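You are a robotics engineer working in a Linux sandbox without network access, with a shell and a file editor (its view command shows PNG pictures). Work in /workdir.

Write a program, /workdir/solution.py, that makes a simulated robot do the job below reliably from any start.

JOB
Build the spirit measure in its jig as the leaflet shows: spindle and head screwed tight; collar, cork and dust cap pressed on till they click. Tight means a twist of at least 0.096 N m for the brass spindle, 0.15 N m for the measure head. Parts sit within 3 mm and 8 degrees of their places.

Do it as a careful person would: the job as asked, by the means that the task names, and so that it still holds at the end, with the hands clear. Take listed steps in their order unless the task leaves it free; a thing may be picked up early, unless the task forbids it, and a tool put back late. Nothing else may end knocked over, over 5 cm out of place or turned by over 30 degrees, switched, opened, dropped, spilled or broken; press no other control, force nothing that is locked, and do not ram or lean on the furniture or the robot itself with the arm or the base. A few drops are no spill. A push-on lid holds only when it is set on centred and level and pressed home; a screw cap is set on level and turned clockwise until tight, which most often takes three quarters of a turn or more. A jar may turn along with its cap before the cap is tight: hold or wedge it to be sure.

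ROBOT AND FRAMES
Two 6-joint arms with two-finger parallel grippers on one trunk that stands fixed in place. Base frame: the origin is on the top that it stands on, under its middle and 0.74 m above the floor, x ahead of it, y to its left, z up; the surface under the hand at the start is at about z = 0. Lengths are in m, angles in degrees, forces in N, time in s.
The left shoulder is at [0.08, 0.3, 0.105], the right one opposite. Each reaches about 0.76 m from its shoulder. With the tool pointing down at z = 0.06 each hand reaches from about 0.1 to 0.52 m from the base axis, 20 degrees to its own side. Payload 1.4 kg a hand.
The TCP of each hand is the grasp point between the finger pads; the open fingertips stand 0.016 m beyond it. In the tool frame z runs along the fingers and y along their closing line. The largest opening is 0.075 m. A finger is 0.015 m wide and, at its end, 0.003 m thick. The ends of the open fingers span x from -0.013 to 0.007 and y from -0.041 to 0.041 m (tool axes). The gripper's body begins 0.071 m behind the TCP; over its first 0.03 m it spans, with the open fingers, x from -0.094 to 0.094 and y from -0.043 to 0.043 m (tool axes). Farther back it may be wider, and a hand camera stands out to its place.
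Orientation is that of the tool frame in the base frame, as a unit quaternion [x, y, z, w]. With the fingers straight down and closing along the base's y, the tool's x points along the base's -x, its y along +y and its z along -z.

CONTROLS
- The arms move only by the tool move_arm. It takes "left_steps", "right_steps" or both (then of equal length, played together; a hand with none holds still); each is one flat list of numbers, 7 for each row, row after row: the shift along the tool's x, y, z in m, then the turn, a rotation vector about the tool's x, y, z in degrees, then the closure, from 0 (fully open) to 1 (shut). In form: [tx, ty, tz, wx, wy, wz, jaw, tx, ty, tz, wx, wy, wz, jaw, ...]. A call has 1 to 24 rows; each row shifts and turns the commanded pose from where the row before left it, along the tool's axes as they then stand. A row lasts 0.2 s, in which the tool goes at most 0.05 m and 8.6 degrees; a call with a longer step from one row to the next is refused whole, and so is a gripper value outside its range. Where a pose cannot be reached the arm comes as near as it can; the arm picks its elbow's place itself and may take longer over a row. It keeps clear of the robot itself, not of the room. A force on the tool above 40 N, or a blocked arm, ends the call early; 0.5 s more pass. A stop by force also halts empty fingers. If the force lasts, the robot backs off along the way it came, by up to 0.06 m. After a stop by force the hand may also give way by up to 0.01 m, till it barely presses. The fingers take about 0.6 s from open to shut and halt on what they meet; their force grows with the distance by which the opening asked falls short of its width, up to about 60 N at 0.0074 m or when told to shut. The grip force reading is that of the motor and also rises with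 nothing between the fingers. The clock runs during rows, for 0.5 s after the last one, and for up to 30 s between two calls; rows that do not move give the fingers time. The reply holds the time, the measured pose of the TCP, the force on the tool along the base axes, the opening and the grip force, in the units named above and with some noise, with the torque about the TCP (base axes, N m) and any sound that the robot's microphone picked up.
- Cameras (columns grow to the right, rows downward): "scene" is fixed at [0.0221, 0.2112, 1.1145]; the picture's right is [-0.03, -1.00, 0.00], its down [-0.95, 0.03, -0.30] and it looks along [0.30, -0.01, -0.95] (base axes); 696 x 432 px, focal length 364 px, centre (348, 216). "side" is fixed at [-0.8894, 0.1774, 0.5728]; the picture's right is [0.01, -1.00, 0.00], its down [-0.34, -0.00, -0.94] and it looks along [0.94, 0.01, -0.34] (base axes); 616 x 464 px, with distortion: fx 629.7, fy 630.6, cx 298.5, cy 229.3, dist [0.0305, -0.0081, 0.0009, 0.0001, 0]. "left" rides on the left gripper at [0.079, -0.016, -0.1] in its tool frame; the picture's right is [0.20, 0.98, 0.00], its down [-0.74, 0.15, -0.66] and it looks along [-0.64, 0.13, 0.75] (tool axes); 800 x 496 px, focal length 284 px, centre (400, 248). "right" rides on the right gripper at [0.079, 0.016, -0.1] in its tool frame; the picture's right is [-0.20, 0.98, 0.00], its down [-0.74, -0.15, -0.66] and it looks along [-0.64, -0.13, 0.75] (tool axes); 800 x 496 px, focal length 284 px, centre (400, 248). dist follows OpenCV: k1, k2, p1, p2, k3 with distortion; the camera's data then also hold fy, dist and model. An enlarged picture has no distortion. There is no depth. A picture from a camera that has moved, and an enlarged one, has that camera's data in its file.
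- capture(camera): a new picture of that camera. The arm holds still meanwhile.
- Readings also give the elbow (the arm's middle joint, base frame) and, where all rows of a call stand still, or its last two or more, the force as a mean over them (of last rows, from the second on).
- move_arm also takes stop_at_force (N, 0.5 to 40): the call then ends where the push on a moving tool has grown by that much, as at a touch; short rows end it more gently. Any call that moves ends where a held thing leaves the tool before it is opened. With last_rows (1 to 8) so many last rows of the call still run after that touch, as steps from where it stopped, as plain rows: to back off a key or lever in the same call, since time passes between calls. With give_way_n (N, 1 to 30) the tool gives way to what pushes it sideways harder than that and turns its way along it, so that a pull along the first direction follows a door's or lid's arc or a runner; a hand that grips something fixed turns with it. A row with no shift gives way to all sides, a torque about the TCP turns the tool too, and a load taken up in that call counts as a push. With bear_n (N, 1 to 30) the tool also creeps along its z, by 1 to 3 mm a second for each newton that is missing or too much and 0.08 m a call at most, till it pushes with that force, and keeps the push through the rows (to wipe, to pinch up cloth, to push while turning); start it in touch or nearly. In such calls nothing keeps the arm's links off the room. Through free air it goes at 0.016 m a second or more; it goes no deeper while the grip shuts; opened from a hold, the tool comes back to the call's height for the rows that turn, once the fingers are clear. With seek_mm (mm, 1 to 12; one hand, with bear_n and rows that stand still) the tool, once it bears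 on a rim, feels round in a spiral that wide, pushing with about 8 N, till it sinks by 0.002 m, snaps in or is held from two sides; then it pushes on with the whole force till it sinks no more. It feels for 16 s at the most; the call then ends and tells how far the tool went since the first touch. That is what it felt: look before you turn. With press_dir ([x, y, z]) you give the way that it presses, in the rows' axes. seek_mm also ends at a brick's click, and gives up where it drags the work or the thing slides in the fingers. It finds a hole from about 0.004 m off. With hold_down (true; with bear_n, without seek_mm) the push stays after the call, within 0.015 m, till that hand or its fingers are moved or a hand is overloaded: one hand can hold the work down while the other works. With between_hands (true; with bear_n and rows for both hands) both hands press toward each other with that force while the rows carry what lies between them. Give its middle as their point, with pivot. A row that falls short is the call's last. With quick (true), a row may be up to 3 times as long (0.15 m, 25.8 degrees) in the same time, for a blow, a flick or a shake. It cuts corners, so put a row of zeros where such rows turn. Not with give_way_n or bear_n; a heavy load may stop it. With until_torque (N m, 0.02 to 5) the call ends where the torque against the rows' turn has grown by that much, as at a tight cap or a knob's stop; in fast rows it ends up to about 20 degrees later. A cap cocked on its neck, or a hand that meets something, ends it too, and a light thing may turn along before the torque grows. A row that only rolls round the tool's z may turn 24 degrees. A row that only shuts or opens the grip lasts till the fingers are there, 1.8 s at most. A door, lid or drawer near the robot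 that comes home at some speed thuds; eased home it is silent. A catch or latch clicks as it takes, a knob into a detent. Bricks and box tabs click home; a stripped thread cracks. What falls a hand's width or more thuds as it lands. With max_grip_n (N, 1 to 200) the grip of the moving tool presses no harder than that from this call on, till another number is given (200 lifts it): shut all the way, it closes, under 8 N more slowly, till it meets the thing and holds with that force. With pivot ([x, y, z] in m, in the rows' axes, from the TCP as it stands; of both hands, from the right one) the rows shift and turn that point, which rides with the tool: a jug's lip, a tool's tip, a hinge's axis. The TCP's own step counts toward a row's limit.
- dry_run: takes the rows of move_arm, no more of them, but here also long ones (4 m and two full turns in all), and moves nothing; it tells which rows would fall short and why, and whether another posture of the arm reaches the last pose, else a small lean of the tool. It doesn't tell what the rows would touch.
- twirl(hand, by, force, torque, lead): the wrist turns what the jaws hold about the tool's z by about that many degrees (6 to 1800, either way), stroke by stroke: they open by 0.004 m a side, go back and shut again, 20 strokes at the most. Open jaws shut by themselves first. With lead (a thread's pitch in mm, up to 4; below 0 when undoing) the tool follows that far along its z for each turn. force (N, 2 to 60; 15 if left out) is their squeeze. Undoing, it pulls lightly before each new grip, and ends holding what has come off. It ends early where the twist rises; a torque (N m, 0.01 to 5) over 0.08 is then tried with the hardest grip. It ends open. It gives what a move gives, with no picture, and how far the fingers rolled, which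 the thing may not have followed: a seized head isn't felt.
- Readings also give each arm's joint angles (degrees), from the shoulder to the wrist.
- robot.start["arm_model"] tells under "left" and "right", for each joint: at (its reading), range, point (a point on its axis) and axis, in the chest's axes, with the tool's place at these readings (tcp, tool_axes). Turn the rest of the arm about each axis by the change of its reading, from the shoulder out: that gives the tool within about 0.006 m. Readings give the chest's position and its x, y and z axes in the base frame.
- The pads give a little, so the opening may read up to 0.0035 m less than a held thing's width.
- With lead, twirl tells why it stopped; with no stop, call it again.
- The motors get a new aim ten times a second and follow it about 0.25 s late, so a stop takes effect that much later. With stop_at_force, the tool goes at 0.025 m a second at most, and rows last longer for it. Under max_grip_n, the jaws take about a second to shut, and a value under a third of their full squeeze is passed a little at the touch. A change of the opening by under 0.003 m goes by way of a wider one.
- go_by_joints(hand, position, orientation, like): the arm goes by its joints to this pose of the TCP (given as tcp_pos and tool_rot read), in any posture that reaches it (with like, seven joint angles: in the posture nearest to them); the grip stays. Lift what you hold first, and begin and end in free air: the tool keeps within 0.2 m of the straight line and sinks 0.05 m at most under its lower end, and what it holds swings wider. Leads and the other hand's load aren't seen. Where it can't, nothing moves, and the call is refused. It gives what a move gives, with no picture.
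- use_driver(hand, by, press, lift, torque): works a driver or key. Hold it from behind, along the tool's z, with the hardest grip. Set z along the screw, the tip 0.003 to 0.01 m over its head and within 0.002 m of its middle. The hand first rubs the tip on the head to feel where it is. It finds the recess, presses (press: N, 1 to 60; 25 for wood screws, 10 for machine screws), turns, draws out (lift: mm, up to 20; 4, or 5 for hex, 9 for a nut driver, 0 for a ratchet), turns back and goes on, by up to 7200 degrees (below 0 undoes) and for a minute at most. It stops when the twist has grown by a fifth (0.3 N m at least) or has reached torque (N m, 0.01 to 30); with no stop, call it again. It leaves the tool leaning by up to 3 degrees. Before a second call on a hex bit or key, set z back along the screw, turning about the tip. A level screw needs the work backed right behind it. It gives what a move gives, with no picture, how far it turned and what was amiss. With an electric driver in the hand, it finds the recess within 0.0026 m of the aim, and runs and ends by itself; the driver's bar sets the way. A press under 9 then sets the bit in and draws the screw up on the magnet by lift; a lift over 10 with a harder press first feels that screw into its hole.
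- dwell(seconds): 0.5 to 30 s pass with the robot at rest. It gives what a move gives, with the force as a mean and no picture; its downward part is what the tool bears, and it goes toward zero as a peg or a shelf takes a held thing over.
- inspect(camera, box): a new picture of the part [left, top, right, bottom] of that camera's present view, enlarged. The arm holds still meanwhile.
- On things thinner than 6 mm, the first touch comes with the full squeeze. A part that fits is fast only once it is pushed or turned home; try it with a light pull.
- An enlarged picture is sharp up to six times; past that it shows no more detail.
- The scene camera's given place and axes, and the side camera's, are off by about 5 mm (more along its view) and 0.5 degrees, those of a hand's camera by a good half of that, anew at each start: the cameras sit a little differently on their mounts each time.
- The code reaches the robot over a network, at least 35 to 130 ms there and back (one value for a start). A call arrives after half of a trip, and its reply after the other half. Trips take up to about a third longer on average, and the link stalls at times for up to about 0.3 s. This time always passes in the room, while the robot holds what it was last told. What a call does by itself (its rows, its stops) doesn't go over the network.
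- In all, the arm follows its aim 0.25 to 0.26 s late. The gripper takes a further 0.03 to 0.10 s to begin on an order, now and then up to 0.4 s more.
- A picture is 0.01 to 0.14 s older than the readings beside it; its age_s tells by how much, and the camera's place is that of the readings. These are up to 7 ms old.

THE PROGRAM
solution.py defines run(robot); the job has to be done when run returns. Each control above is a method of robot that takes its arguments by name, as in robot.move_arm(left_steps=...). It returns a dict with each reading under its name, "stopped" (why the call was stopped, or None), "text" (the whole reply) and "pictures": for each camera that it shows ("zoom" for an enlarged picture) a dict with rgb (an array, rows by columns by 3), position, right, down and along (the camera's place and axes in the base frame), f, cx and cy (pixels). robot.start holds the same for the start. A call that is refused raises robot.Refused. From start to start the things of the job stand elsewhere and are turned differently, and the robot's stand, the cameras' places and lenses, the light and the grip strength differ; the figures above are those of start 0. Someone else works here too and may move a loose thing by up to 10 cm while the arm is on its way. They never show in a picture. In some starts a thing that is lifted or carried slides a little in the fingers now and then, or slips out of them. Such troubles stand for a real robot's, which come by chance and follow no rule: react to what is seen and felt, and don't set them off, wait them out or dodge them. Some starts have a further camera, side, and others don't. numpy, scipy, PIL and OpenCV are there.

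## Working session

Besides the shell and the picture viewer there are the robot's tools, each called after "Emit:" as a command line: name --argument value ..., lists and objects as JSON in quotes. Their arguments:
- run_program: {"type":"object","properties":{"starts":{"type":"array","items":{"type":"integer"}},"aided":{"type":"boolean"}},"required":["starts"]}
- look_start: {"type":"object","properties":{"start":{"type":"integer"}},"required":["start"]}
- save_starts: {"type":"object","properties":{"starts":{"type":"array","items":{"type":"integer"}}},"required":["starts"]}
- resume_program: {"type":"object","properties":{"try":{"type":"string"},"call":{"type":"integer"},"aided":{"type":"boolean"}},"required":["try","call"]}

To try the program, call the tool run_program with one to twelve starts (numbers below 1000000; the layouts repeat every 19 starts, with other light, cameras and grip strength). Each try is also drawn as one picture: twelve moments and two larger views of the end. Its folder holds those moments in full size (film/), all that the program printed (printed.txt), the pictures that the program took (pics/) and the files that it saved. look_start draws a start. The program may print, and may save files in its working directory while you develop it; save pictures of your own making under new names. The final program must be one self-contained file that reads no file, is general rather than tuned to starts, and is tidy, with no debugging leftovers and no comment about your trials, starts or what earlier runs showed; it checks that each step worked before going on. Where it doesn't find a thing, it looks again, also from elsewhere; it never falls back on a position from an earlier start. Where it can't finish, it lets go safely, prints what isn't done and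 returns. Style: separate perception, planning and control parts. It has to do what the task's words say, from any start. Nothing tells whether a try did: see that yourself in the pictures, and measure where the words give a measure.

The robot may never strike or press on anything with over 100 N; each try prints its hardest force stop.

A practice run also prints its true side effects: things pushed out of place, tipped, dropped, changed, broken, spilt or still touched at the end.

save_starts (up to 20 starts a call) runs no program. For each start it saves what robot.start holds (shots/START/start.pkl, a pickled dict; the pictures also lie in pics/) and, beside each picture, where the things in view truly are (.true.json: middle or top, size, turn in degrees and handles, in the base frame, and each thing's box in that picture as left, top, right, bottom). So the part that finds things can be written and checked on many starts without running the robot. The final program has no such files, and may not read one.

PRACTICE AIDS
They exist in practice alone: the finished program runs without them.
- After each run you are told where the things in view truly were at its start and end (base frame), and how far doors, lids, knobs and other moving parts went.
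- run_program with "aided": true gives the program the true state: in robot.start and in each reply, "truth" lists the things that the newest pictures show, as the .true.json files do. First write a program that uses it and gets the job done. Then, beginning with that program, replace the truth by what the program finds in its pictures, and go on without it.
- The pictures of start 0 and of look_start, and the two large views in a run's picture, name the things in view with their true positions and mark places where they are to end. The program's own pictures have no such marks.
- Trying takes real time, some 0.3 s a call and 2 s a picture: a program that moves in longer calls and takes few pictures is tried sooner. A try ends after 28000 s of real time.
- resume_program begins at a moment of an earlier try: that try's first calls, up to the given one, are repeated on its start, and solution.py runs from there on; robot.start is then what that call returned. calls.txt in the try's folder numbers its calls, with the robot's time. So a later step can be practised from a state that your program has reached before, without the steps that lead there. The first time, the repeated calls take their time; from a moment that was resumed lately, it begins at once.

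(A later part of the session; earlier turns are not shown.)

View /workdir/tmp/a.png

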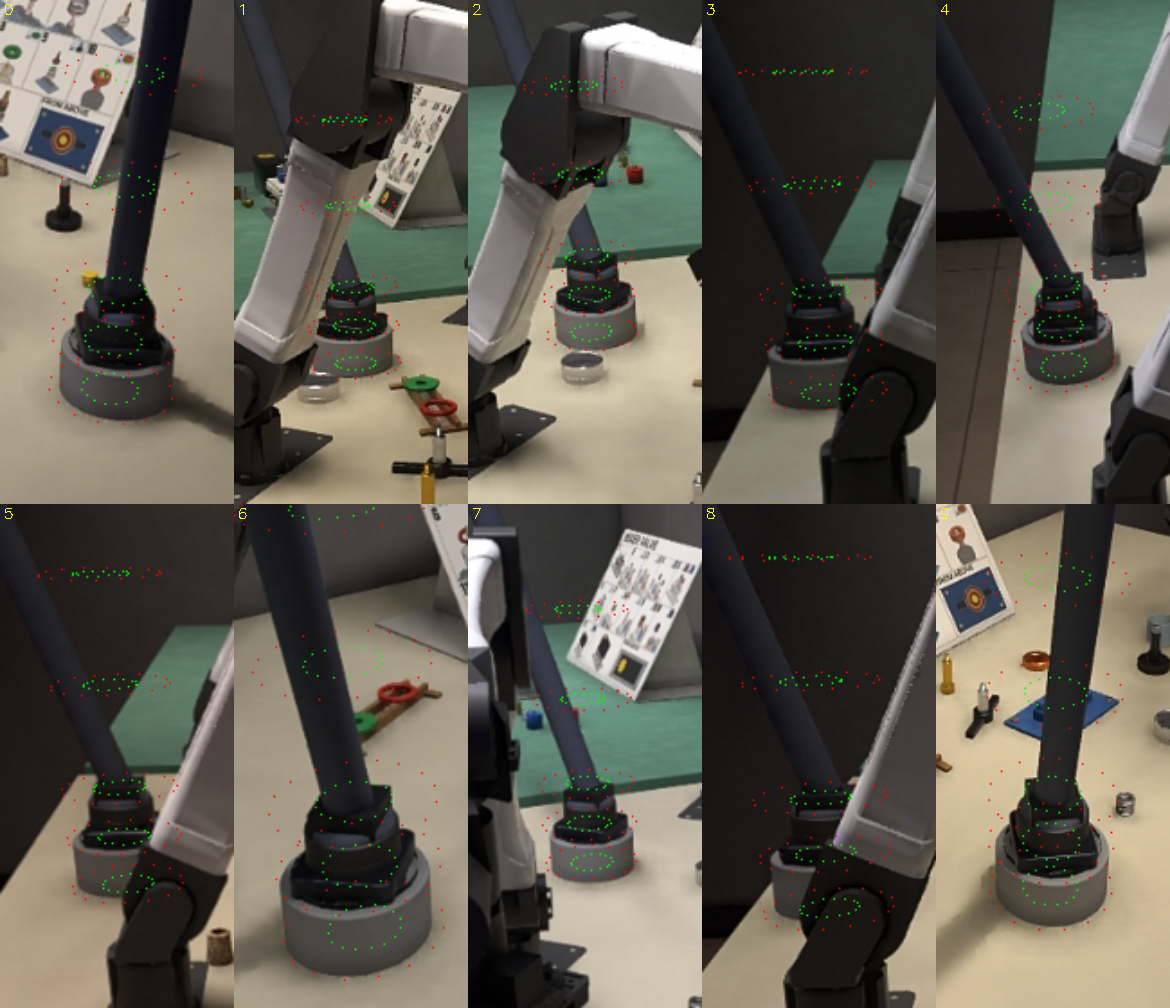

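```bash
cd /workdir; ls; wc -l sol/*.py tmp/dev.py tmp/run_b.py; cat sol/a_base.py sol/b_shapes.py
```

```text
mk.sh
pics
runs
shots
show.py
sol
solution.py
src
start0
tmp
    96 sol/a_base.py
   109 sol/b_shapes.py
   265 sol/c_things.py
   184 sol/d_edges.py
   162 sol/e_find.py
    55 sol/f_jig.py
    77 sol/g_calib.py
   235 sol/h_plan.py
   140 sol/i_carry.py
   269 sol/j_arm.py
   105 sol/l_survey.py
    92 sol/m_eyes.py
   259 sol/n_hands.py
    55 tmp/dev.py
    66 tmp/run_b.py
  2169 total
"""Builds the spirit measure in its jig.

The file has four parts: what is known of the things and the robot, perception, planning and
control. Lengths are in metres and angles in radians unless a name or a comment says otherwise.
"""
import re
from dataclasses import dataclass

import cv2
import numpy as np
from scipy.linalg import block_diag
from scipy.optimize import least_squares, linear_sum_assignment
from scipy.spatial.transform import Rotation

MM = 1e-3
DEG = np.pi / 180
UP = np.array([0.0, 0.0, 1.0])


class Failure(Exception):
    """A step that did not work."""


class Dropped(Failure):
    """The held part has left the fingers."""


# ======================================================================================
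# Geometry
# ======================================================================================

def rot_x(a):
    c, s = np.cos(a), np.sin(a)
    return np.array([[1, 0, 0], [0, c, -s], [0, s, c]])


def rot_y(a):
    c, s = np.cos(a), np.sin(a)
    return np.array([[c, 0, s], [0, 1, 0], [-s, 0, c]])


def rot_z(a):
    c, s = np.cos(a), np.sin(a)
    return np.array([[c, -s, 0], [s, c, 0], [0, 0, 1]])


def frame(rotation=None, position=(0, 0, 0)):
    pose = np.eye(4)
    if rotation is not None:
        pose[:3, :3] = rotation
    pose[:3, 3] = position
    return pose


def upright(position, yaw=0.0):
    return frame(rot_z(yaw), position)


def inverse(pose):
    back = pose[:3, :3].T
    return frame(back, -back @ pose[:3, 3])


def apply(pose, points):
    return np.asarray(points) @ pose[:3, :3].T + pose[:3, 3]


def shifted(pose, shift):
    return frame(pose[:3, :3], pose[:3, 3] + shift)


def twist(x):
    """The pose made of a shift x[:3] and a rotation vector x[3:]."""
    return frame(cv2.Rodrigues(np.array(x[3:6], float))[0], x[:3])


def untwist(pose):
    return np.r_[pose[:3, 3], Rotation.from_matrix(pose[:3, :3]).as_rotvec()]


def unit(v):
    return v / np.maximum(np.linalg.norm(v, axis=-1, keepdims=True), 1e-12)


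def wrap(angle, period=2 * np.pi):
    return (angle + period / 2) % period - period / 2


def yaw_of(pose):
    return np.arctan2(pose[1, 0], pose[0, 0])


def lean_of(pose):
    """The angle between a pose's z and the vertical."""
    return np.arccos(np.clip(pose[2, 2], -1, 1))


class Shape:
    """A solid of revolution about z with an optional cross bar along x.

    The profile lists (radius, height, material of the face that follows) in mm, from the middle
    of the foot outward, up and back in. The bar is (half length, half width, bottom, top) in mm.
    creases numbers those corners of the profile that show as lines within one material, and
    roughness tells by how many mm the outline in a picture may lie outside or inside the profile's.
    """
    CELL = 0.1 * MM

    def __init__(self, profile, bar=None, creases=(), roughness=0.1):
        self.corners = np.array([p[:2] for p in profile], float) * MM
        self.materials = [p[2] for p in profile]
        self.creases, self.roughness = creases, roughness * MM
        self.bar = None if bar is None else np.array(bar, float) * MM
        self.radius, self.height = self.corners.max(0)
        self.extent = self.radius if bar is None else self.bar[0]
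        if bar is not None:
            x, y, bottom, top = self.bar
            self._bar_body = Prism([(x, y, bottom), (-x, y, bottom), (-x, -y, bottom), (x, -y, bottom)],
                                   UP * (top - bottom))
        along = unit(np.roll(self.corners, -1, 0) - self.corners)
        self.normals = np.stack([along[:, 1], -along[:, 0]], 1)
        cells = np.round(self.corners / self.CELL).astype(np.int32) + [0, 4]
        solid = np.zeros((cells[:, 1].max() + 5, cells[:, 0].max() + 5), np.uint8)
        cv2.fillPoly(solid, [cells], 1)
        self.core = cv2.erode(solid, np.ones((5, 5), np.uint8)) > 0

    def contains(self, points):
        rows = np.clip(points[..., 2] / self.CELL + 4.5, 0, self.core.shape[0] - 1).astype(int)
        radii = np.hypot(points[..., 0], points[..., 1]) / self.CELL + 0.5
        inside = self.core[rows, np.minimum(radii, self.core.shape[1] - 1).astype(int)]
        if self.bar is not None:
            half_length, half_width, bottom, top = self.bar + np.array([-1, -1, 1, -1]) * 0.2 * MM
            inside |= ((abs(points[..., 0]) < half_length) & (abs(points[..., 1]) < half_width)
                       & (points[..., 2] > bottom) & (points[..., 2] < top))
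        return inside

    def outline(self, eye, spacing=1.0 * MM):
        """Points of the contours seen from the eye, with their tangents and outward directions."""
        pieces = self._rims(eye, spacing) + self._limbs(eye, spacing)
        if self.bar is not None:
            pieces += self._bar_body.edges(eye, 1.5 * spacing)
        return [np.vstack(column) for column in zip(*pieces)]

    def _rims(self, eye, spacing):
        pieces = []
        for i, (r, z) in enumerate(self.corners):
            before, after = self.normals[i - 1], self.normals[i]
            if r < 1 * MM:
                continue
            phi = np.linspace(0, 2 * np.pi, int(2 * np.pi * r / spacing), endpoint=False)
            out = np.stack([np.cos(phi), np.sin(phi), 0 * phi], 1)
            points = out * r + UP * z
            facing = [((out * n[0] + UP * n[1]) * unit(eye - points)).sum(1) for n in (before, after)]
            convex = before[0] * after[1] - before[1] * after[0] > 0.01
            keep = convex & (facing[0] * facing[1] < 0)
            if self.materials[i - 1] != self.materials[i] or i in self.creases:
                keep |= (facing[0] > 0.1) & (facing[1] > 0.1)
            mean = before + after
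            pieces.append((points[keep], np.cross(UP, out)[keep], (out * mean[0] + UP * mean[1])[keep]))
        return pieces

    def _limbs(self, eye, spacing):
        pieces = []
        for a, b, (nr, nz) in zip(self.corners, np.roll(self.corners, -1, 0), self.normals):
            count = int(np.linalg.norm(b - a) / spacing)
            if nr < 0.8 or count < 2:
                continue
            cosine = (a[0] - nz * (eye[2] - a[1]) / nr) / max(np.hypot(eye[0], eye[1]), 1e-6)
            if abs(cosine) >= 1:
                continue
            for side in (-1, 1):
                phi = np.arctan2(eye[1], eye[0]) + side * np.arccos(cosine)
                out = np.array([np.cos(phi), np.sin(phi), 0])
                pieces.append(segment(out * a[0] + UP * a[1], out * b[0] + UP * b[1], out, count))
        return pieces


def segment(a, b, outward, count):
    """Evenly spread outline points between a and b."""
    t = (np.arange(count)[:, None] + 0.5) / count
    return a + (b - a) * t, np.tile(unit(b - a), (count, 1)), np.tile(outward, (count, 1))


class Prism:
    """A convex polygon swept along a vector."""

    def __init__(self, polygon, sweep):
        polygon = np.array(polygon, float)
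        count, middle = len(polygon), polygon.mean(0) + sweep / 2
        following = np.roll(polygon, -1, 0)
        sides = unit(np.cross(following - polygon, sweep))
        sides *= np.sign(((polygon - middle) * sides).sum(1))[:, None]
        ends = np.tile(unit(sweep), (count, 1))
        self.starts = np.vstack([polygon, polygon + sweep, polygon])
        self.ends = np.vstack([following, following + sweep, polygon + sweep])
        self.normals = np.stack([np.vstack([sides, sides, sides]), np.vstack([-ends, ends, np.roll(sides, 1, 0)])])

    def edges(self, eye, spacing, creases=False):
        """The edges of its silhouette, and with creases also those between two faces in view."""
        facing = (self.normals * unit(eye - self.starts)).sum(2)
        keep = (facing.prod(0) < 0) | (creases & (facing.min(0) > 0.15))
        pieces = []
        for a, b, outward in zip(self.starts[keep], self.ends[keep], self.normals.sum(0)[keep]):
            pieces.append(segment(a + 0.12 * (b - a), b - 0.12 * (b - a), outward,
                                  max(1, int(np.linalg.norm(b - a) / spacing))))
        return pieces
```

```bash
cd /workdir; cat sol/c_things.py sol/d_edges.py
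```

```text
def ring(material, inner, outer, height, bevel, inner_bevel):
    return Shape([(r, z, material) for r, z in (
        (inner + inner_bevel, 0), (outer - bevel, 0), (outer, bevel), (outer, height - bevel),
        (outer - bevel, height), (inner + inner_bevel, height), (inner, height - inner_bevel),
        (inner, inner_bevel))])


def faces(material, *corners):
    return [(r, z, material) for r, z in corners]


SHAPES = {
    'push bar': Shape(faces('black', (0, 0), (11.2, 0), (12, .8), (12, 13.2), (11.2, 14))
                      + faces('steel', (6.5, 14), (6.5, 39.3), (5.8, 40), (2.9, 40), (2.9, 48.2), (2.1, 49), (0, 49)),
                      bar=(46, 5, 0, 8)),
    'return spring': Shape(faces('steel', (8, .2), (8.6, .2), (9.4, 1.2), (9.4, 16.8), (8.6, 17.8), (8, 17.8), (7.2, 16.8), (7.2, 1.2)),
                           roughness=0.35),
    'chrome housing': Shape(faces('chrome', (7.1, 0), (23, 0), (24, 1), (24, 6.6), (24, 19.85), (22.85, 21), (21.65, 21),
                                  (20.65, 20), (20.65, 7.9), (8.1, 7.9), (7.1, 6.9)), creases=(3, 4, 6, 7, 8, 9, 10)),
    'brass spindle': Shape(faces('brass', (0, 0), (8.2, 0), (9, .8), (9, 9.2), (8.2, 10), (6, 10), (6, 43.2),
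                                 (5.2, 44), (2.9, 44), (2.9, 52.2), (2.1, 53), (0, 53))),
    'red seal': ring('red', 14, 20, 5, .7, 1.2),
    'sight tube': ring('glass', 17.6, 20, 34, .7, .2),
    'green seal': ring('green', 6.7, 20, 5, .8, 1.1),
    'measure head': Shape(faces('black', (0, 0), (21.2, 0), (22, .8), (22, 11.2), (21.2, 12), (9, 12), (9, 23.4),
                                (8.2, 24.2), (6.5, 24.2), (6.5, 51.6), (5.9, 52.2))
                          + faces('steel', (5, 52.2), (5, 61.4), (4.4, 62), (0, 62))),
    'copper collar': ring('copper', 9.65, 19, 12, 1, .9),
    'tapered cork': Shape(faces('cork', (7.1, 0), (11.4, 0), (12, .6), (10, 27.4), (9.4, 28), (7.1, 28))),
    'dust cap': Shape(faces('yellow', (0, 0), (7.4, 0), (8, .6), (8, 13.2), (7.2, 14), (0, 14))),
}
REST_HEIGHT = 12 * MM


@dataclass(frozen=True)
class Step:
    """How one part goes into the jig. Heights are those of its foot over the table, in mm."""
    action: str
    guide: str       # the part whose axis it follows
    entry: float     # where it first meets a close fit
    depth: float     # how far below that it has surely gone in
    seat: float
    width: float     # between the fingers
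    grip: float      # the fingertips' height over its foot
    tilts: tuple     # of the tool, in degrees, best first
    twist: float = 0.0
    squeeze: float = 0.0


STEPS = {
    'push bar': Step('set', 'jig', 31.3, 2.5, 20, 13, 18, (10, 0, 20, 30)),
    'return spring': Step('set', 'push bar', 60, 3.5, 34, 19, 4, (10, 0, 20, 30)),
    'chrome housing': Step('set', 'push bar', 60, 2.5, 52, 48, 5, (10, 0, 20, 30)),
    'brass spindle': Step('screw', 'push bar', 69, 1.5, 60, 12, 22, (12, 5, 20, 28), 0.096, 20),
    'red seal': Step('let in', 'chrome housing', 73, 0, 60, 40, 1.0, (10, 20, 0)),
    'sight tube': Step('set', 'chrome housing', 73, 2.5, 65, 40, 14, (10, 0, 20, 30)),
    'green seal': Step('set', 'brass spindle', 104, 2.2, 99, 40, 1.0, (10, 20, 0)),
    'measure head': Step('screw', 'brass spindle', 113, 1.5, 104, 44, 2.5, (12, 18, 6, 24, 30), 0.15, 10),
    'copper collar': Step('press', 'measure head', 128, 2.5, 116, 38, 3.5, (12, 18, 24, 30)),
    'tapered cork': Step('press', 'measure head', 156, 3.5, 128, 23.3, 5, (12, 18, 24, 30)),
    'dust cap': Step('press', 'measure head', 166, 2.2, 156, 16, 4, (12, 18, 24, 30)),
}


class Jig:
    """The jig: a rounded plate with four bolts, and a block with four lugs and the pin on it."""
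    roughness = 0.05 * MM
    HALF = np.array([65, 40]) * MM
    THICKNESS = 6 * MM
    ROUNDING = 1.9 * MM
    BOLT = np.array([55.1, 30.05, 9.1]) * MM
    BOLT_RADIUS = 5.1 * MM
    BLOCK = np.array([42, 15, 20.25]) * MM
    LUG_X = np.array([27.15, 36.85]) * MM
    LUG_Y = np.array([5.6, 7.3, 11.85]) * MM
    LUG_Z = np.array([27.5, 30]) * MM
    PIN = np.array([4, 2.8, 30.1, 31.25]) * MM
    TOP = 31 * MM

    def __init__(self, near_edges=False):
        """The plate's near edges merge with its shadow, so they are left out unless asked for."""
        self.near_edges, level = near_edges, self.BLOCK[2]
        corners = [np.array([x, y, 1]) for x in (-1, 1) for y in (-1, 1)]
        hexagon = np.array([rot_z(k * np.pi / 3)[:, 0] for k in range(6)]) * self.BOLT_RADIUS
        self.bolts = [Prism(hexagon + self.BOLT * c, UP * (self.THICKNESS - self.BOLT[2])) for c in corners]
        (inner, bevel, outer), (shoulder, top) = self.LUG_Y, self.LUG_Z
        section = np.array([(self.LUG_X[0], y, z) for y, z in (
            (inner, level), (outer, level), (outer, top), (bevel, top), (inner, shoulder))])
        self.lugs = [Prism(section * c, c * [np.ptp(self.LUG_X), 0, 0]) for c in corners]
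        radius, tip, shoulder, top = self.PIN / MM
        self.pin = Shape(faces('steel', (0, level / MM), (radius, level / MM), (radius, shoulder), (tip, top), (0, top)))

    def contains(self, points):
        x, y, z = np.moveaxis(points, -1, 0)
        x, y, margin = abs(x), abs(y), 0.3 * MM
        block = (x < self.BLOCK[0]) & (y < self.BLOCK[1]) & (z < self.BLOCK[2] - margin)
        lug = ((x > self.LUG_X[0] + margin) & (x < self.LUG_X[1] - margin) & (y < self.LUG_Y[2] - margin)
               & (z < self.LUG_Z[1] - margin) & (y - margin > np.interp(z, self.LUG_Z, self.LUG_Y[:2])))
        return block | lug | self.pin.contains(points)

    def outline(self, eye, spacing=1.0 * MM):
        pieces = [self.pin.outline(eye, 0.6 * spacing)]
        for k in range(4):
            out = rot_z(k * np.pi / 2)[:, 0]
            along, distance, half = np.cross(UP, out), self.HALF[k % 2], self.HALF[1 - k % 2] - 3 * MM
            near = eye @ out > distance
            core = out * (distance - self.ROUNDING) + UP * (self.ROUNDING if near else self.THICKNESS - self.ROUNDING)
            normal = unit(np.cross(along, eye - core))
            normal *= np.sign(normal @ out)
            middle = core + normal * self.ROUNDING
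            if self.near_edges or not near:
                pieces.append(segment(middle - along * half, middle + along * half, normal, int(half / spacing)))
        for bolt in self.bolts:
            pieces += bolt.edges(eye, 1.5 * spacing)
        for lug in self.lugs:
            pieces += lug.edges(eye, 2.0 * spacing, creases=True)
        return [np.vstack(column) for column in zip(*pieces)]


class Fingers:
    """The two finger blades in the tool frame, for a given opening."""
    EDGE = 6.5 * MM
    TIP = 14.5 * MM
    BACK = np.array([0, 27.1, 45, 58, 67, 72, 82]) * MM
    WIDTH = np.array([13.6, 36.5, 52, 75, 108, 108, 108]) * MM
    THICKNESS = np.array([3.03, 7.75, 15.2, 20.6, 24.3, 26.4, 30]) * MM

    def __init__(self, opening):
        self.half = opening / 2

    def contains(self, points, margin=0.8 * MM):
        back, across, out = self.TIP - points[..., 2], self.EDGE - points[..., 0], abs(points[..., 1]) - self.half
        return ((back > -margin) & (across > -margin) & (out > -margin)
                & (across < np.interp(back, self.BACK, self.WIDTH) + 3 * margin)
                & (out < np.interp(back, self.BACK, self.THICKNESS) + margin))


class FingerEdges(Fingers):
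    """Those edges of the blades that the hand's own camera sees against the room."""
    roughness = 0.01 * MM

    def contains(self, points, margin=0.0):
        return np.zeros(points.shape[:-1], bool)

    def outline(self, eye, spacing=1.0 * MM):
        pieces = []
        for side in (-1, 1):
            def point(across, out, back):
                return np.array([self.EDGE - across, side * (self.half + out), self.TIP - back])
            outward = np.array([0, side, 0.0])
            ridge = [point(0, self.THICKNESS[k], self.BACK[k]) for k in range(3)]
            heel = point(self.WIDTH[0], 0, 0)
            pieces += [segment(ridge[0], ridge[1], outward, 20), segment(ridge[1], ridge[2], outward, 14),
                       segment(heel, point(43 * MM, 1.3 * MM, 35 * MM), -outward, 20),
                       segment(point(3 * MM, 0, 0), point(11 * MM, 0, 0), -outward, 8),
                       segment(point(0, 0.8 * MM, 0), point(0, 2.2 * MM, 0), UP, 4)]
        return [np.vstack(column) for column in zip(*pieces)]


class Group:
    """Several (shape, pose) bodies taken as one rigid body."""
    roughness = 0.05 * MM

    def __init__(self, bodies):
        self.bodies = list(bodies)

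    def contains(self, points):
        return np.any([shape.contains(apply(inverse(pose), points)) for shape, pose in self.bodies], 0)

    def outline(self, eye, spacing=1.0 * MM):
        pieces = []
        for shape, pose in self.bodies:
            points, tangents, outward = shape.outline(apply(inverse(pose), eye), spacing)
            pieces.append((apply(pose, points), tangents @ pose[:3, :3].T, outward @ pose[:3, :3].T))
        return [np.vstack(column) for column in zip(*pieces)]


# ======================================================================================
# The arms' kinematics. Joints: yaw, shoulder, elbow, wrist pitch, wrist yaw, roll.
# ======================================================================================

SIDES = {'left': 1.0, 'right': -1.0}
LINKS = np.array([[0.02, 0, 0], [0, 0, 0.264], [-0.06, 0, 0.245], [0, 0, 0.0736], [0, 0, 0], [0.044, 0, 0.1667]])
TURNS = (rot_z, rot_y, rot_y, rot_y, rot_x, rot_z)
AXES = (2, 1, 1, 1, 0, 2)
LOWEST = np.array([-143, -83, 26, -84, -84, -113]) * DEG
HIGHEST = np.array([143, 113, 170, 84, 84, 113]) * DEG
MASSES = np.array([0, 1.24, 0.85, 0.46, 0.35, 0.9])
MASS_CENTRES = np.array([[0, 0, 0], [0, 0, 0.13], [-0.055, 0, 0.12], [-0.02, 0, 0.06], [0, 0, 0], [0.01, 0, 0.08]])
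STIFFNESS = np.array([49, 49, 48, 5.4, 6.7, 4.0])
FULL_OPENING = 75 * MM
FINGERTIP = 16 * MM


def arm_base(hand):
    return np.array([0.06, 0.3 * SIDES[hand], 0.105])


def tool_pose(position, heading, tilt):
    """A pose whose fingers close level and lean from straight down toward the heading."""
    return frame(rot_z(heading) @ rot_y(np.pi - tilt), position)


def heading_and_tilt(pose):
    heading = np.arctan2(-pose[0, 1], pose[1, 1])
    return heading, np.arctan2(pose[:3, 2] @ rot_z(heading)[:, 0], -pose[2, 2])


class Chain:
    """An arm at given joint angles: its joints' places and axes, and the tool's pose."""

    def __init__(self, hand, joints):
        rotation, point = np.eye(3), arm_base(hand)
        self.points, self.axes, self.centres = np.zeros((3, 6, 3))
        for k in range(6):
            rotation = rotation @ TURNS[k](joints[k])
            self.points[k], self.axes[k] = point, rotation[:, AXES[k]]
            self.centres[k] = point + rotation @ MASS_CENTRES[k]
            point = point + rotation @ LINKS[k]
        self.tool = frame(rotation, point)

    def jacobian(self, point=None):
        point = self.tool[:3, 3] if point is None else point
        return np.hstack([np.cross(self.axes, point - self.points), self.axes]).T

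    def gravity_torques(self):
        mass = np.cumsum(MASSES[::-1])[::-1, None]
        moment = np.cumsum((MASSES[:, None] * self.centres)[::-1], 0)[::-1]
        return (np.cross(moment - mass * self.points, -9.81 * UP) * self.axes).sum(1)


def joints_for(hand, pose):
    """The joint angles that put the tool at the pose, or None if it is too far or too near."""
    wrist = pose[:3, 3] - pose[:3, :3] @ LINKS[5] - arm_base(hand)
    yaw = np.arctan2(wrist[1], wrist[0])
    turn = rot_z(-yaw) @ pose[:3, :3]
    pitch = np.arctan2(turn[0, 2], turn[2, 2]) % (2 * np.pi)
    x = np.hypot(wrist[0], wrist[1]) - LINKS[0, 0] - LINKS[3, 2] * np.sin(pitch)
    z = wrist[2] - LINKS[3, 2] * np.cos(pitch)
    upper, fore = LINKS[1, 2], np.linalg.norm(LINKS[2])
    cosine = (x * x + z * z - upper ** 2 - fore ** 2) / (2 * upper * fore)
    if abs(cosine) > 1:
        return None
    bend = np.arccos(cosine)
    shoulder = np.arctan2(x, z) - np.arctan2(fore * np.sin(bend), upper + fore * cosine)
    elbow = bend + np.arctan2(-LINKS[2, 0], LINKS[2, 2])
    return np.array([yaw, shoulder, elbow, pitch - shoulder - elbow, -np.arcsin(turn[1, 2]),
                     np.arctan2(turn[1, 0], turn[1, 1])])


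def read_pose(hand, reading):
    return frame(Rotation.from_quat(reading[hand + '_tool_rot']).as_matrix(), reading[hand + '_tcp_pos'])


def read_joints(hand, reading):
    """The motors' angles, sharpened by the tool pose that is read along with them."""
    q, side = np.radians(reading[hand + '_joint angles']), SIDES[hand]
    joints = np.array([-side * q[0], q[1], q[3], q[4], -side * (q[5] - np.pi / 2), -side * q[6]])
    chain, pose = Chain(hand, joints), read_pose(hand, reading)
    weights = np.repeat([1 / (0.1 * MM), 1 / 6e-4], 3)
    miss = np.r_[pose[:3, 3] - chain.tool[:3, 3], untwist(pose @ inverse(chain.tool))[3:]]
    system = np.vstack([chain.jacobian() * weights[:, None], np.eye(6) / 5e-4])
    return joints + np.linalg.lstsq(system, np.r_[miss * weights, np.zeros(6)], rcond=None)[0]


# ======================================================================================
# Perception
# ======================================================================================

def camera_pose(picture):
    u, _, v = np.linalg.svd(np.stack([picture['right'], picture['down'], picture['along']], 1))
    return frame(u @ v, picture['position'])


class View:
    """A picture together with the best known pose of its camera."""

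    def __init__(self, picture, pose=None):
        self.rgb = np.asarray(picture['rgb'], np.float32)
        self.focal = picture['f']
        self.centre = np.array([picture['cx'], picture['cy']], float)
        self.size = np.array(self.rgb.shape[1::-1])
        self.pose = camera_pose(picture) if pose is None else pose
        self._tensors, self._gate = {}, 1.0

    def showing(self, image):
        """The same view with another picture in it."""
        return View(dict(rgb=image, f=self.focal, cx=self.centre[0], cy=self.centre[1]), self.pose)

    def gated(self, mask):
        """The same view with only those edges that lie in the mask."""
        view = self.showing(self.rgb)
        view._gate = mask.astype(np.float32)[..., None]
        return view

    @property
    def eye(self):
        return self.pose[:3, 3]

    def depths(self, points):
        return (points - self.eye) @ self.pose[:3, 2]

    def pixels(self, points):
        local = (points - self.eye) @ self.pose[:3, :3]
        return local[..., :2] / np.maximum(local[..., 2:], 1e-6) * self.focal + self.centre

    def rays(self, pixels):
        flat = (pixels - self.centre) / self.focal
        return np.concatenate([flat, np.ones_like(flat[..., :1])], -1) @ self.pose[:3, :3].T

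    def on_level(self, pixels, height):
        """Where the rays through the pixels meet the level plane at that height."""
        rays = self.rays(pixels)
        return self.eye + rays * (height - self.eye[2]) / np.minimum(rays[..., 2:], -1e-3)

    def shows(self, pixels, margin=2):
        return ((pixels > margin) & (pixels < self.size - margin)).all(-1)

    def edge_strength(self, pixels, normals, blur):
        """The colour step across lines with the given normals; pixels is (line, sample, 2)."""
        blur = round(max(blur, 0.8), 1)
        if blur not in self._tensors:
            soft = cv2.GaussianBlur(self.rgb, (0, 0), blur)
            gx, gy = (cv2.Sobel(soft, cv2.CV_32F, *d) * blur * 0.3 for d in ((1, 0), (0, 1)))
            self._tensors[blur] = np.dstack([(gx * gx - gy * gy).sum(2), (2 * gx * gy).sum(2)]) * self._gate
        tensor = sample(self._tensors[blur], pixels)
        nx, ny = normals[:, :1], normals[:, 1:]
        return np.sqrt(np.maximum(tensor[..., 0] * (nx * nx - ny * ny) + tensor[..., 1] * 2 * nx * ny, 0))


def sample(image, pixels):
    """The image's values at an array of (row, column, 2) pixel positions; zero outside it."""
    at = np.clip(pixels - 0.5, -9, 9999).astype(np.float32)
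    return cv2.remap(image, at[..., 0], at[..., 1], cv2.INTER_LINEAR)


def unhidden(points, eye, bodies):
    """Which points can be seen from the eye past the bodies, given as (shape, pose) pairs."""
    steps = np.cumsum(np.linspace(0.3 * MM, 1.6 * MM, 120))
    marched = points[:, None] + unit(eye - points)[:, None] * steps[:, None]
    seen = np.ones(len(points), bool)
    for shape, pose in bodies:
        seen[seen] = ~shape.contains(apply(inverse(pose), marched[seen])).any(1)
    return seen


class Outline:
    """The visible contours of a body in a view, and how they move with the body's pose."""

    def __init__(self, view, shape, pose, others):
        points, tangents, outward = shape.outline(apply(inverse(pose), view.eye))
        world = apply(pose, points)
        keep = view.shows(view.pixels(world)) & (view.depths(world) > 0.02)
        keep[keep] = unhidden(world[keep], view.eye, [(shape, pose), *others])
        self.view, self.share = view, keep.mean()
        self.points, self.tangents, self.outward = points[keep], tangents[keep], outward[keep]

    def at(self, pose):
        """Pixels, outward normals and the pixels' change along these with a twist of the body."""
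        view = self.view
        world = apply(pose, self.points)
        pixels = view.pixels(world)
        along = unit(view.pixels(apply(pose, self.points + 0.1 * MM * self.tangents)) - pixels)
        normals = along[:, ::-1] * [-1, 1]
        outward = view.pixels(apply(pose, self.points + 0.1 * MM * self.outward)) - pixels
        normals *= np.where((outward * normals).sum(1) < 0, -1, 1)[:, None]
        slope = np.c_[normals * view.focal, -(normals * (pixels - view.centre)).sum(1)]
        slope = slope / view.depths(world)[:, None] @ view.pose[:3, :3].T @ pose[:3, :3]
        return pixels, normals, np.hstack([slope, np.cross(self.points, slope)])


class Fit:
    """A body's pose, its covariance as a twist, and the share of the outline that lies on edges."""

    def __init__(self, pose, covariance, support, points):
        self.pose, self.covariance, self.support, self.points = pose, covariance, support, points

    @property
    def position(self):
        return self.pose[:3, 3]


def clarity(strength):
    """Edge strength brought to 0..1, so that strong edges do not outvote faint ones."""
    return strength ** 2 / (strength ** 2 + 14.0 ** 2)


def best_shift(view, pixels, normals, reach, step):
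    """The shift in the picture, within reach, that lays the outline on the most edges."""
    line = np.arange(-int(reach / step), int(reach / step) + 1) * step
    shifts = np.stack(np.meshgrid(line, line), -1).reshape(-1, 2)
    strength = view.edge_strength(pixels[:, None] + shifts, normals, 0.7 * step)
    score = np.sqrt(clarity(strength) * np.minimum(strength / 60, 1)).mean(0)
    return shifts[np.argmax(score * (1 - 0.15 * (shifts ** 2).sum(1) / reach ** 2))]


def nearest_edges(view, pixels, normals, reach):
    """For each outline point the offset along its normal to the likeliest edge, and its weight."""
    offsets = np.arange(-np.ceil(reach) - 1, np.ceil(reach) + 1.1, 0.5)
    strength = view.edge_strength(pixels[:, None] + normals[:, None] * offsets[:, None], normals,
                                  1.0 if reach < 6 else 1.5)
    before, at, after = strength[:, :-4], strength[:, 2:-2], strength[:, 4:]
    peak = (at >= strength[:, 1:-3]) & (at > strength[:, 3:-1]) & (at > 4)
    k = np.argmax(peak * np.sqrt(at) * np.exp(-(offsets[2:-2] / reach) ** 2), 1)
    i = np.arange(len(k))
    before, at, after = before[i, k], at[i, k], after[i, k]
    finer = np.clip(0.5 * (before - after) / np.minimum(before - 2 * at + after, -1e-6), -0.5, 0.5)
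    return offsets[2:-2][k] + finer, peak[i, k] * clarity(at)


def fit_outline(view, shape, guess, spread, others=(), search=0.0, reach=1.6 * MM, start=None):
    """Moves a body from its guessed pose till its outline lies on the picture's edges.

    spread holds the guess's six standard deviations along and about the body's axes, or their
    covariance. search is how far across the line of sight the whole body is sought from the pose
    where the fit starts, and reach how far each point then looks for its edge.
    """
    spread = spread if np.ndim(spread) == 2 else np.diag(np.square(spread))
    prior = np.linalg.inv(block_diag(spread, shape.roughness ** 2))
    pose, swelling = guess if start is None else start, 0.0
    scale = view.focal / max(view.depths(pose[:3, 3]), 0.02)
    information, support, outline = prior, 0.0, None
    reaches = ([search] if search else []) + list(np.geomspace(reach, 0.3 * MM, 5 + int(reach / MM / 2)))
    for stage, reach in enumerate(reaches):
        if stage < 2 or reach > 0.8 * MM:
            outline = Outline(view, shape, pose, others)
        if len(outline.points) < 12:
            return Fit(guess, spread, 0.0, 0)
        pixels, normals, slopes = outline.at(pose)
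        pixels, slopes = pixels + normals * swelling * scale, np.c_[slopes, np.full(len(pixels), scale)]
        if search and stage == 0:
            shift = best_shift(view, pixels, normals, reach * scale, max(1.0, reach * scale / 22, 0.4 * MM * scale))
            offsets, weights, reach = normals @ shift, np.ones(len(pixels)), 6 * MM * scale
        else:
            reach = max(reach * scale, 2.0)
            offsets, weights = nearest_edges(view, pixels, normals, reach)
        off_guess, step = np.r_[untwist(inverse(guess) @ pose), swelling], np.zeros(7)
        noise = max(0.3, reach / 5, shape.roughness * scale) ** 2 * max(1.0, len(pixels) / 25)
        if search and stage == 0:
            noise = 1.0
        for tolerance in (reach, reach / 2, reach / 3):
            robust = weights / (1 + ((offsets - slopes @ step) / tolerance) ** 2) ** 2 / noise
            information = slopes.T @ (slopes * robust[:, None]) + prior
            step = np.linalg.solve(information, slopes.T @ (robust * offsets) - prior @ off_guess)
        pose, swelling = pose @ twist(step[:6]), swelling + step[6]
        near = max(1.0, max(0.25 * MM, 1.3 * shape.roughness) * scale)
        support = np.mean(weights * (abs(offsets - slopes @ step) < near))
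    return Fit(pose, np.linalg.inv(information)[:6, :6], support, len(outline.points))
```

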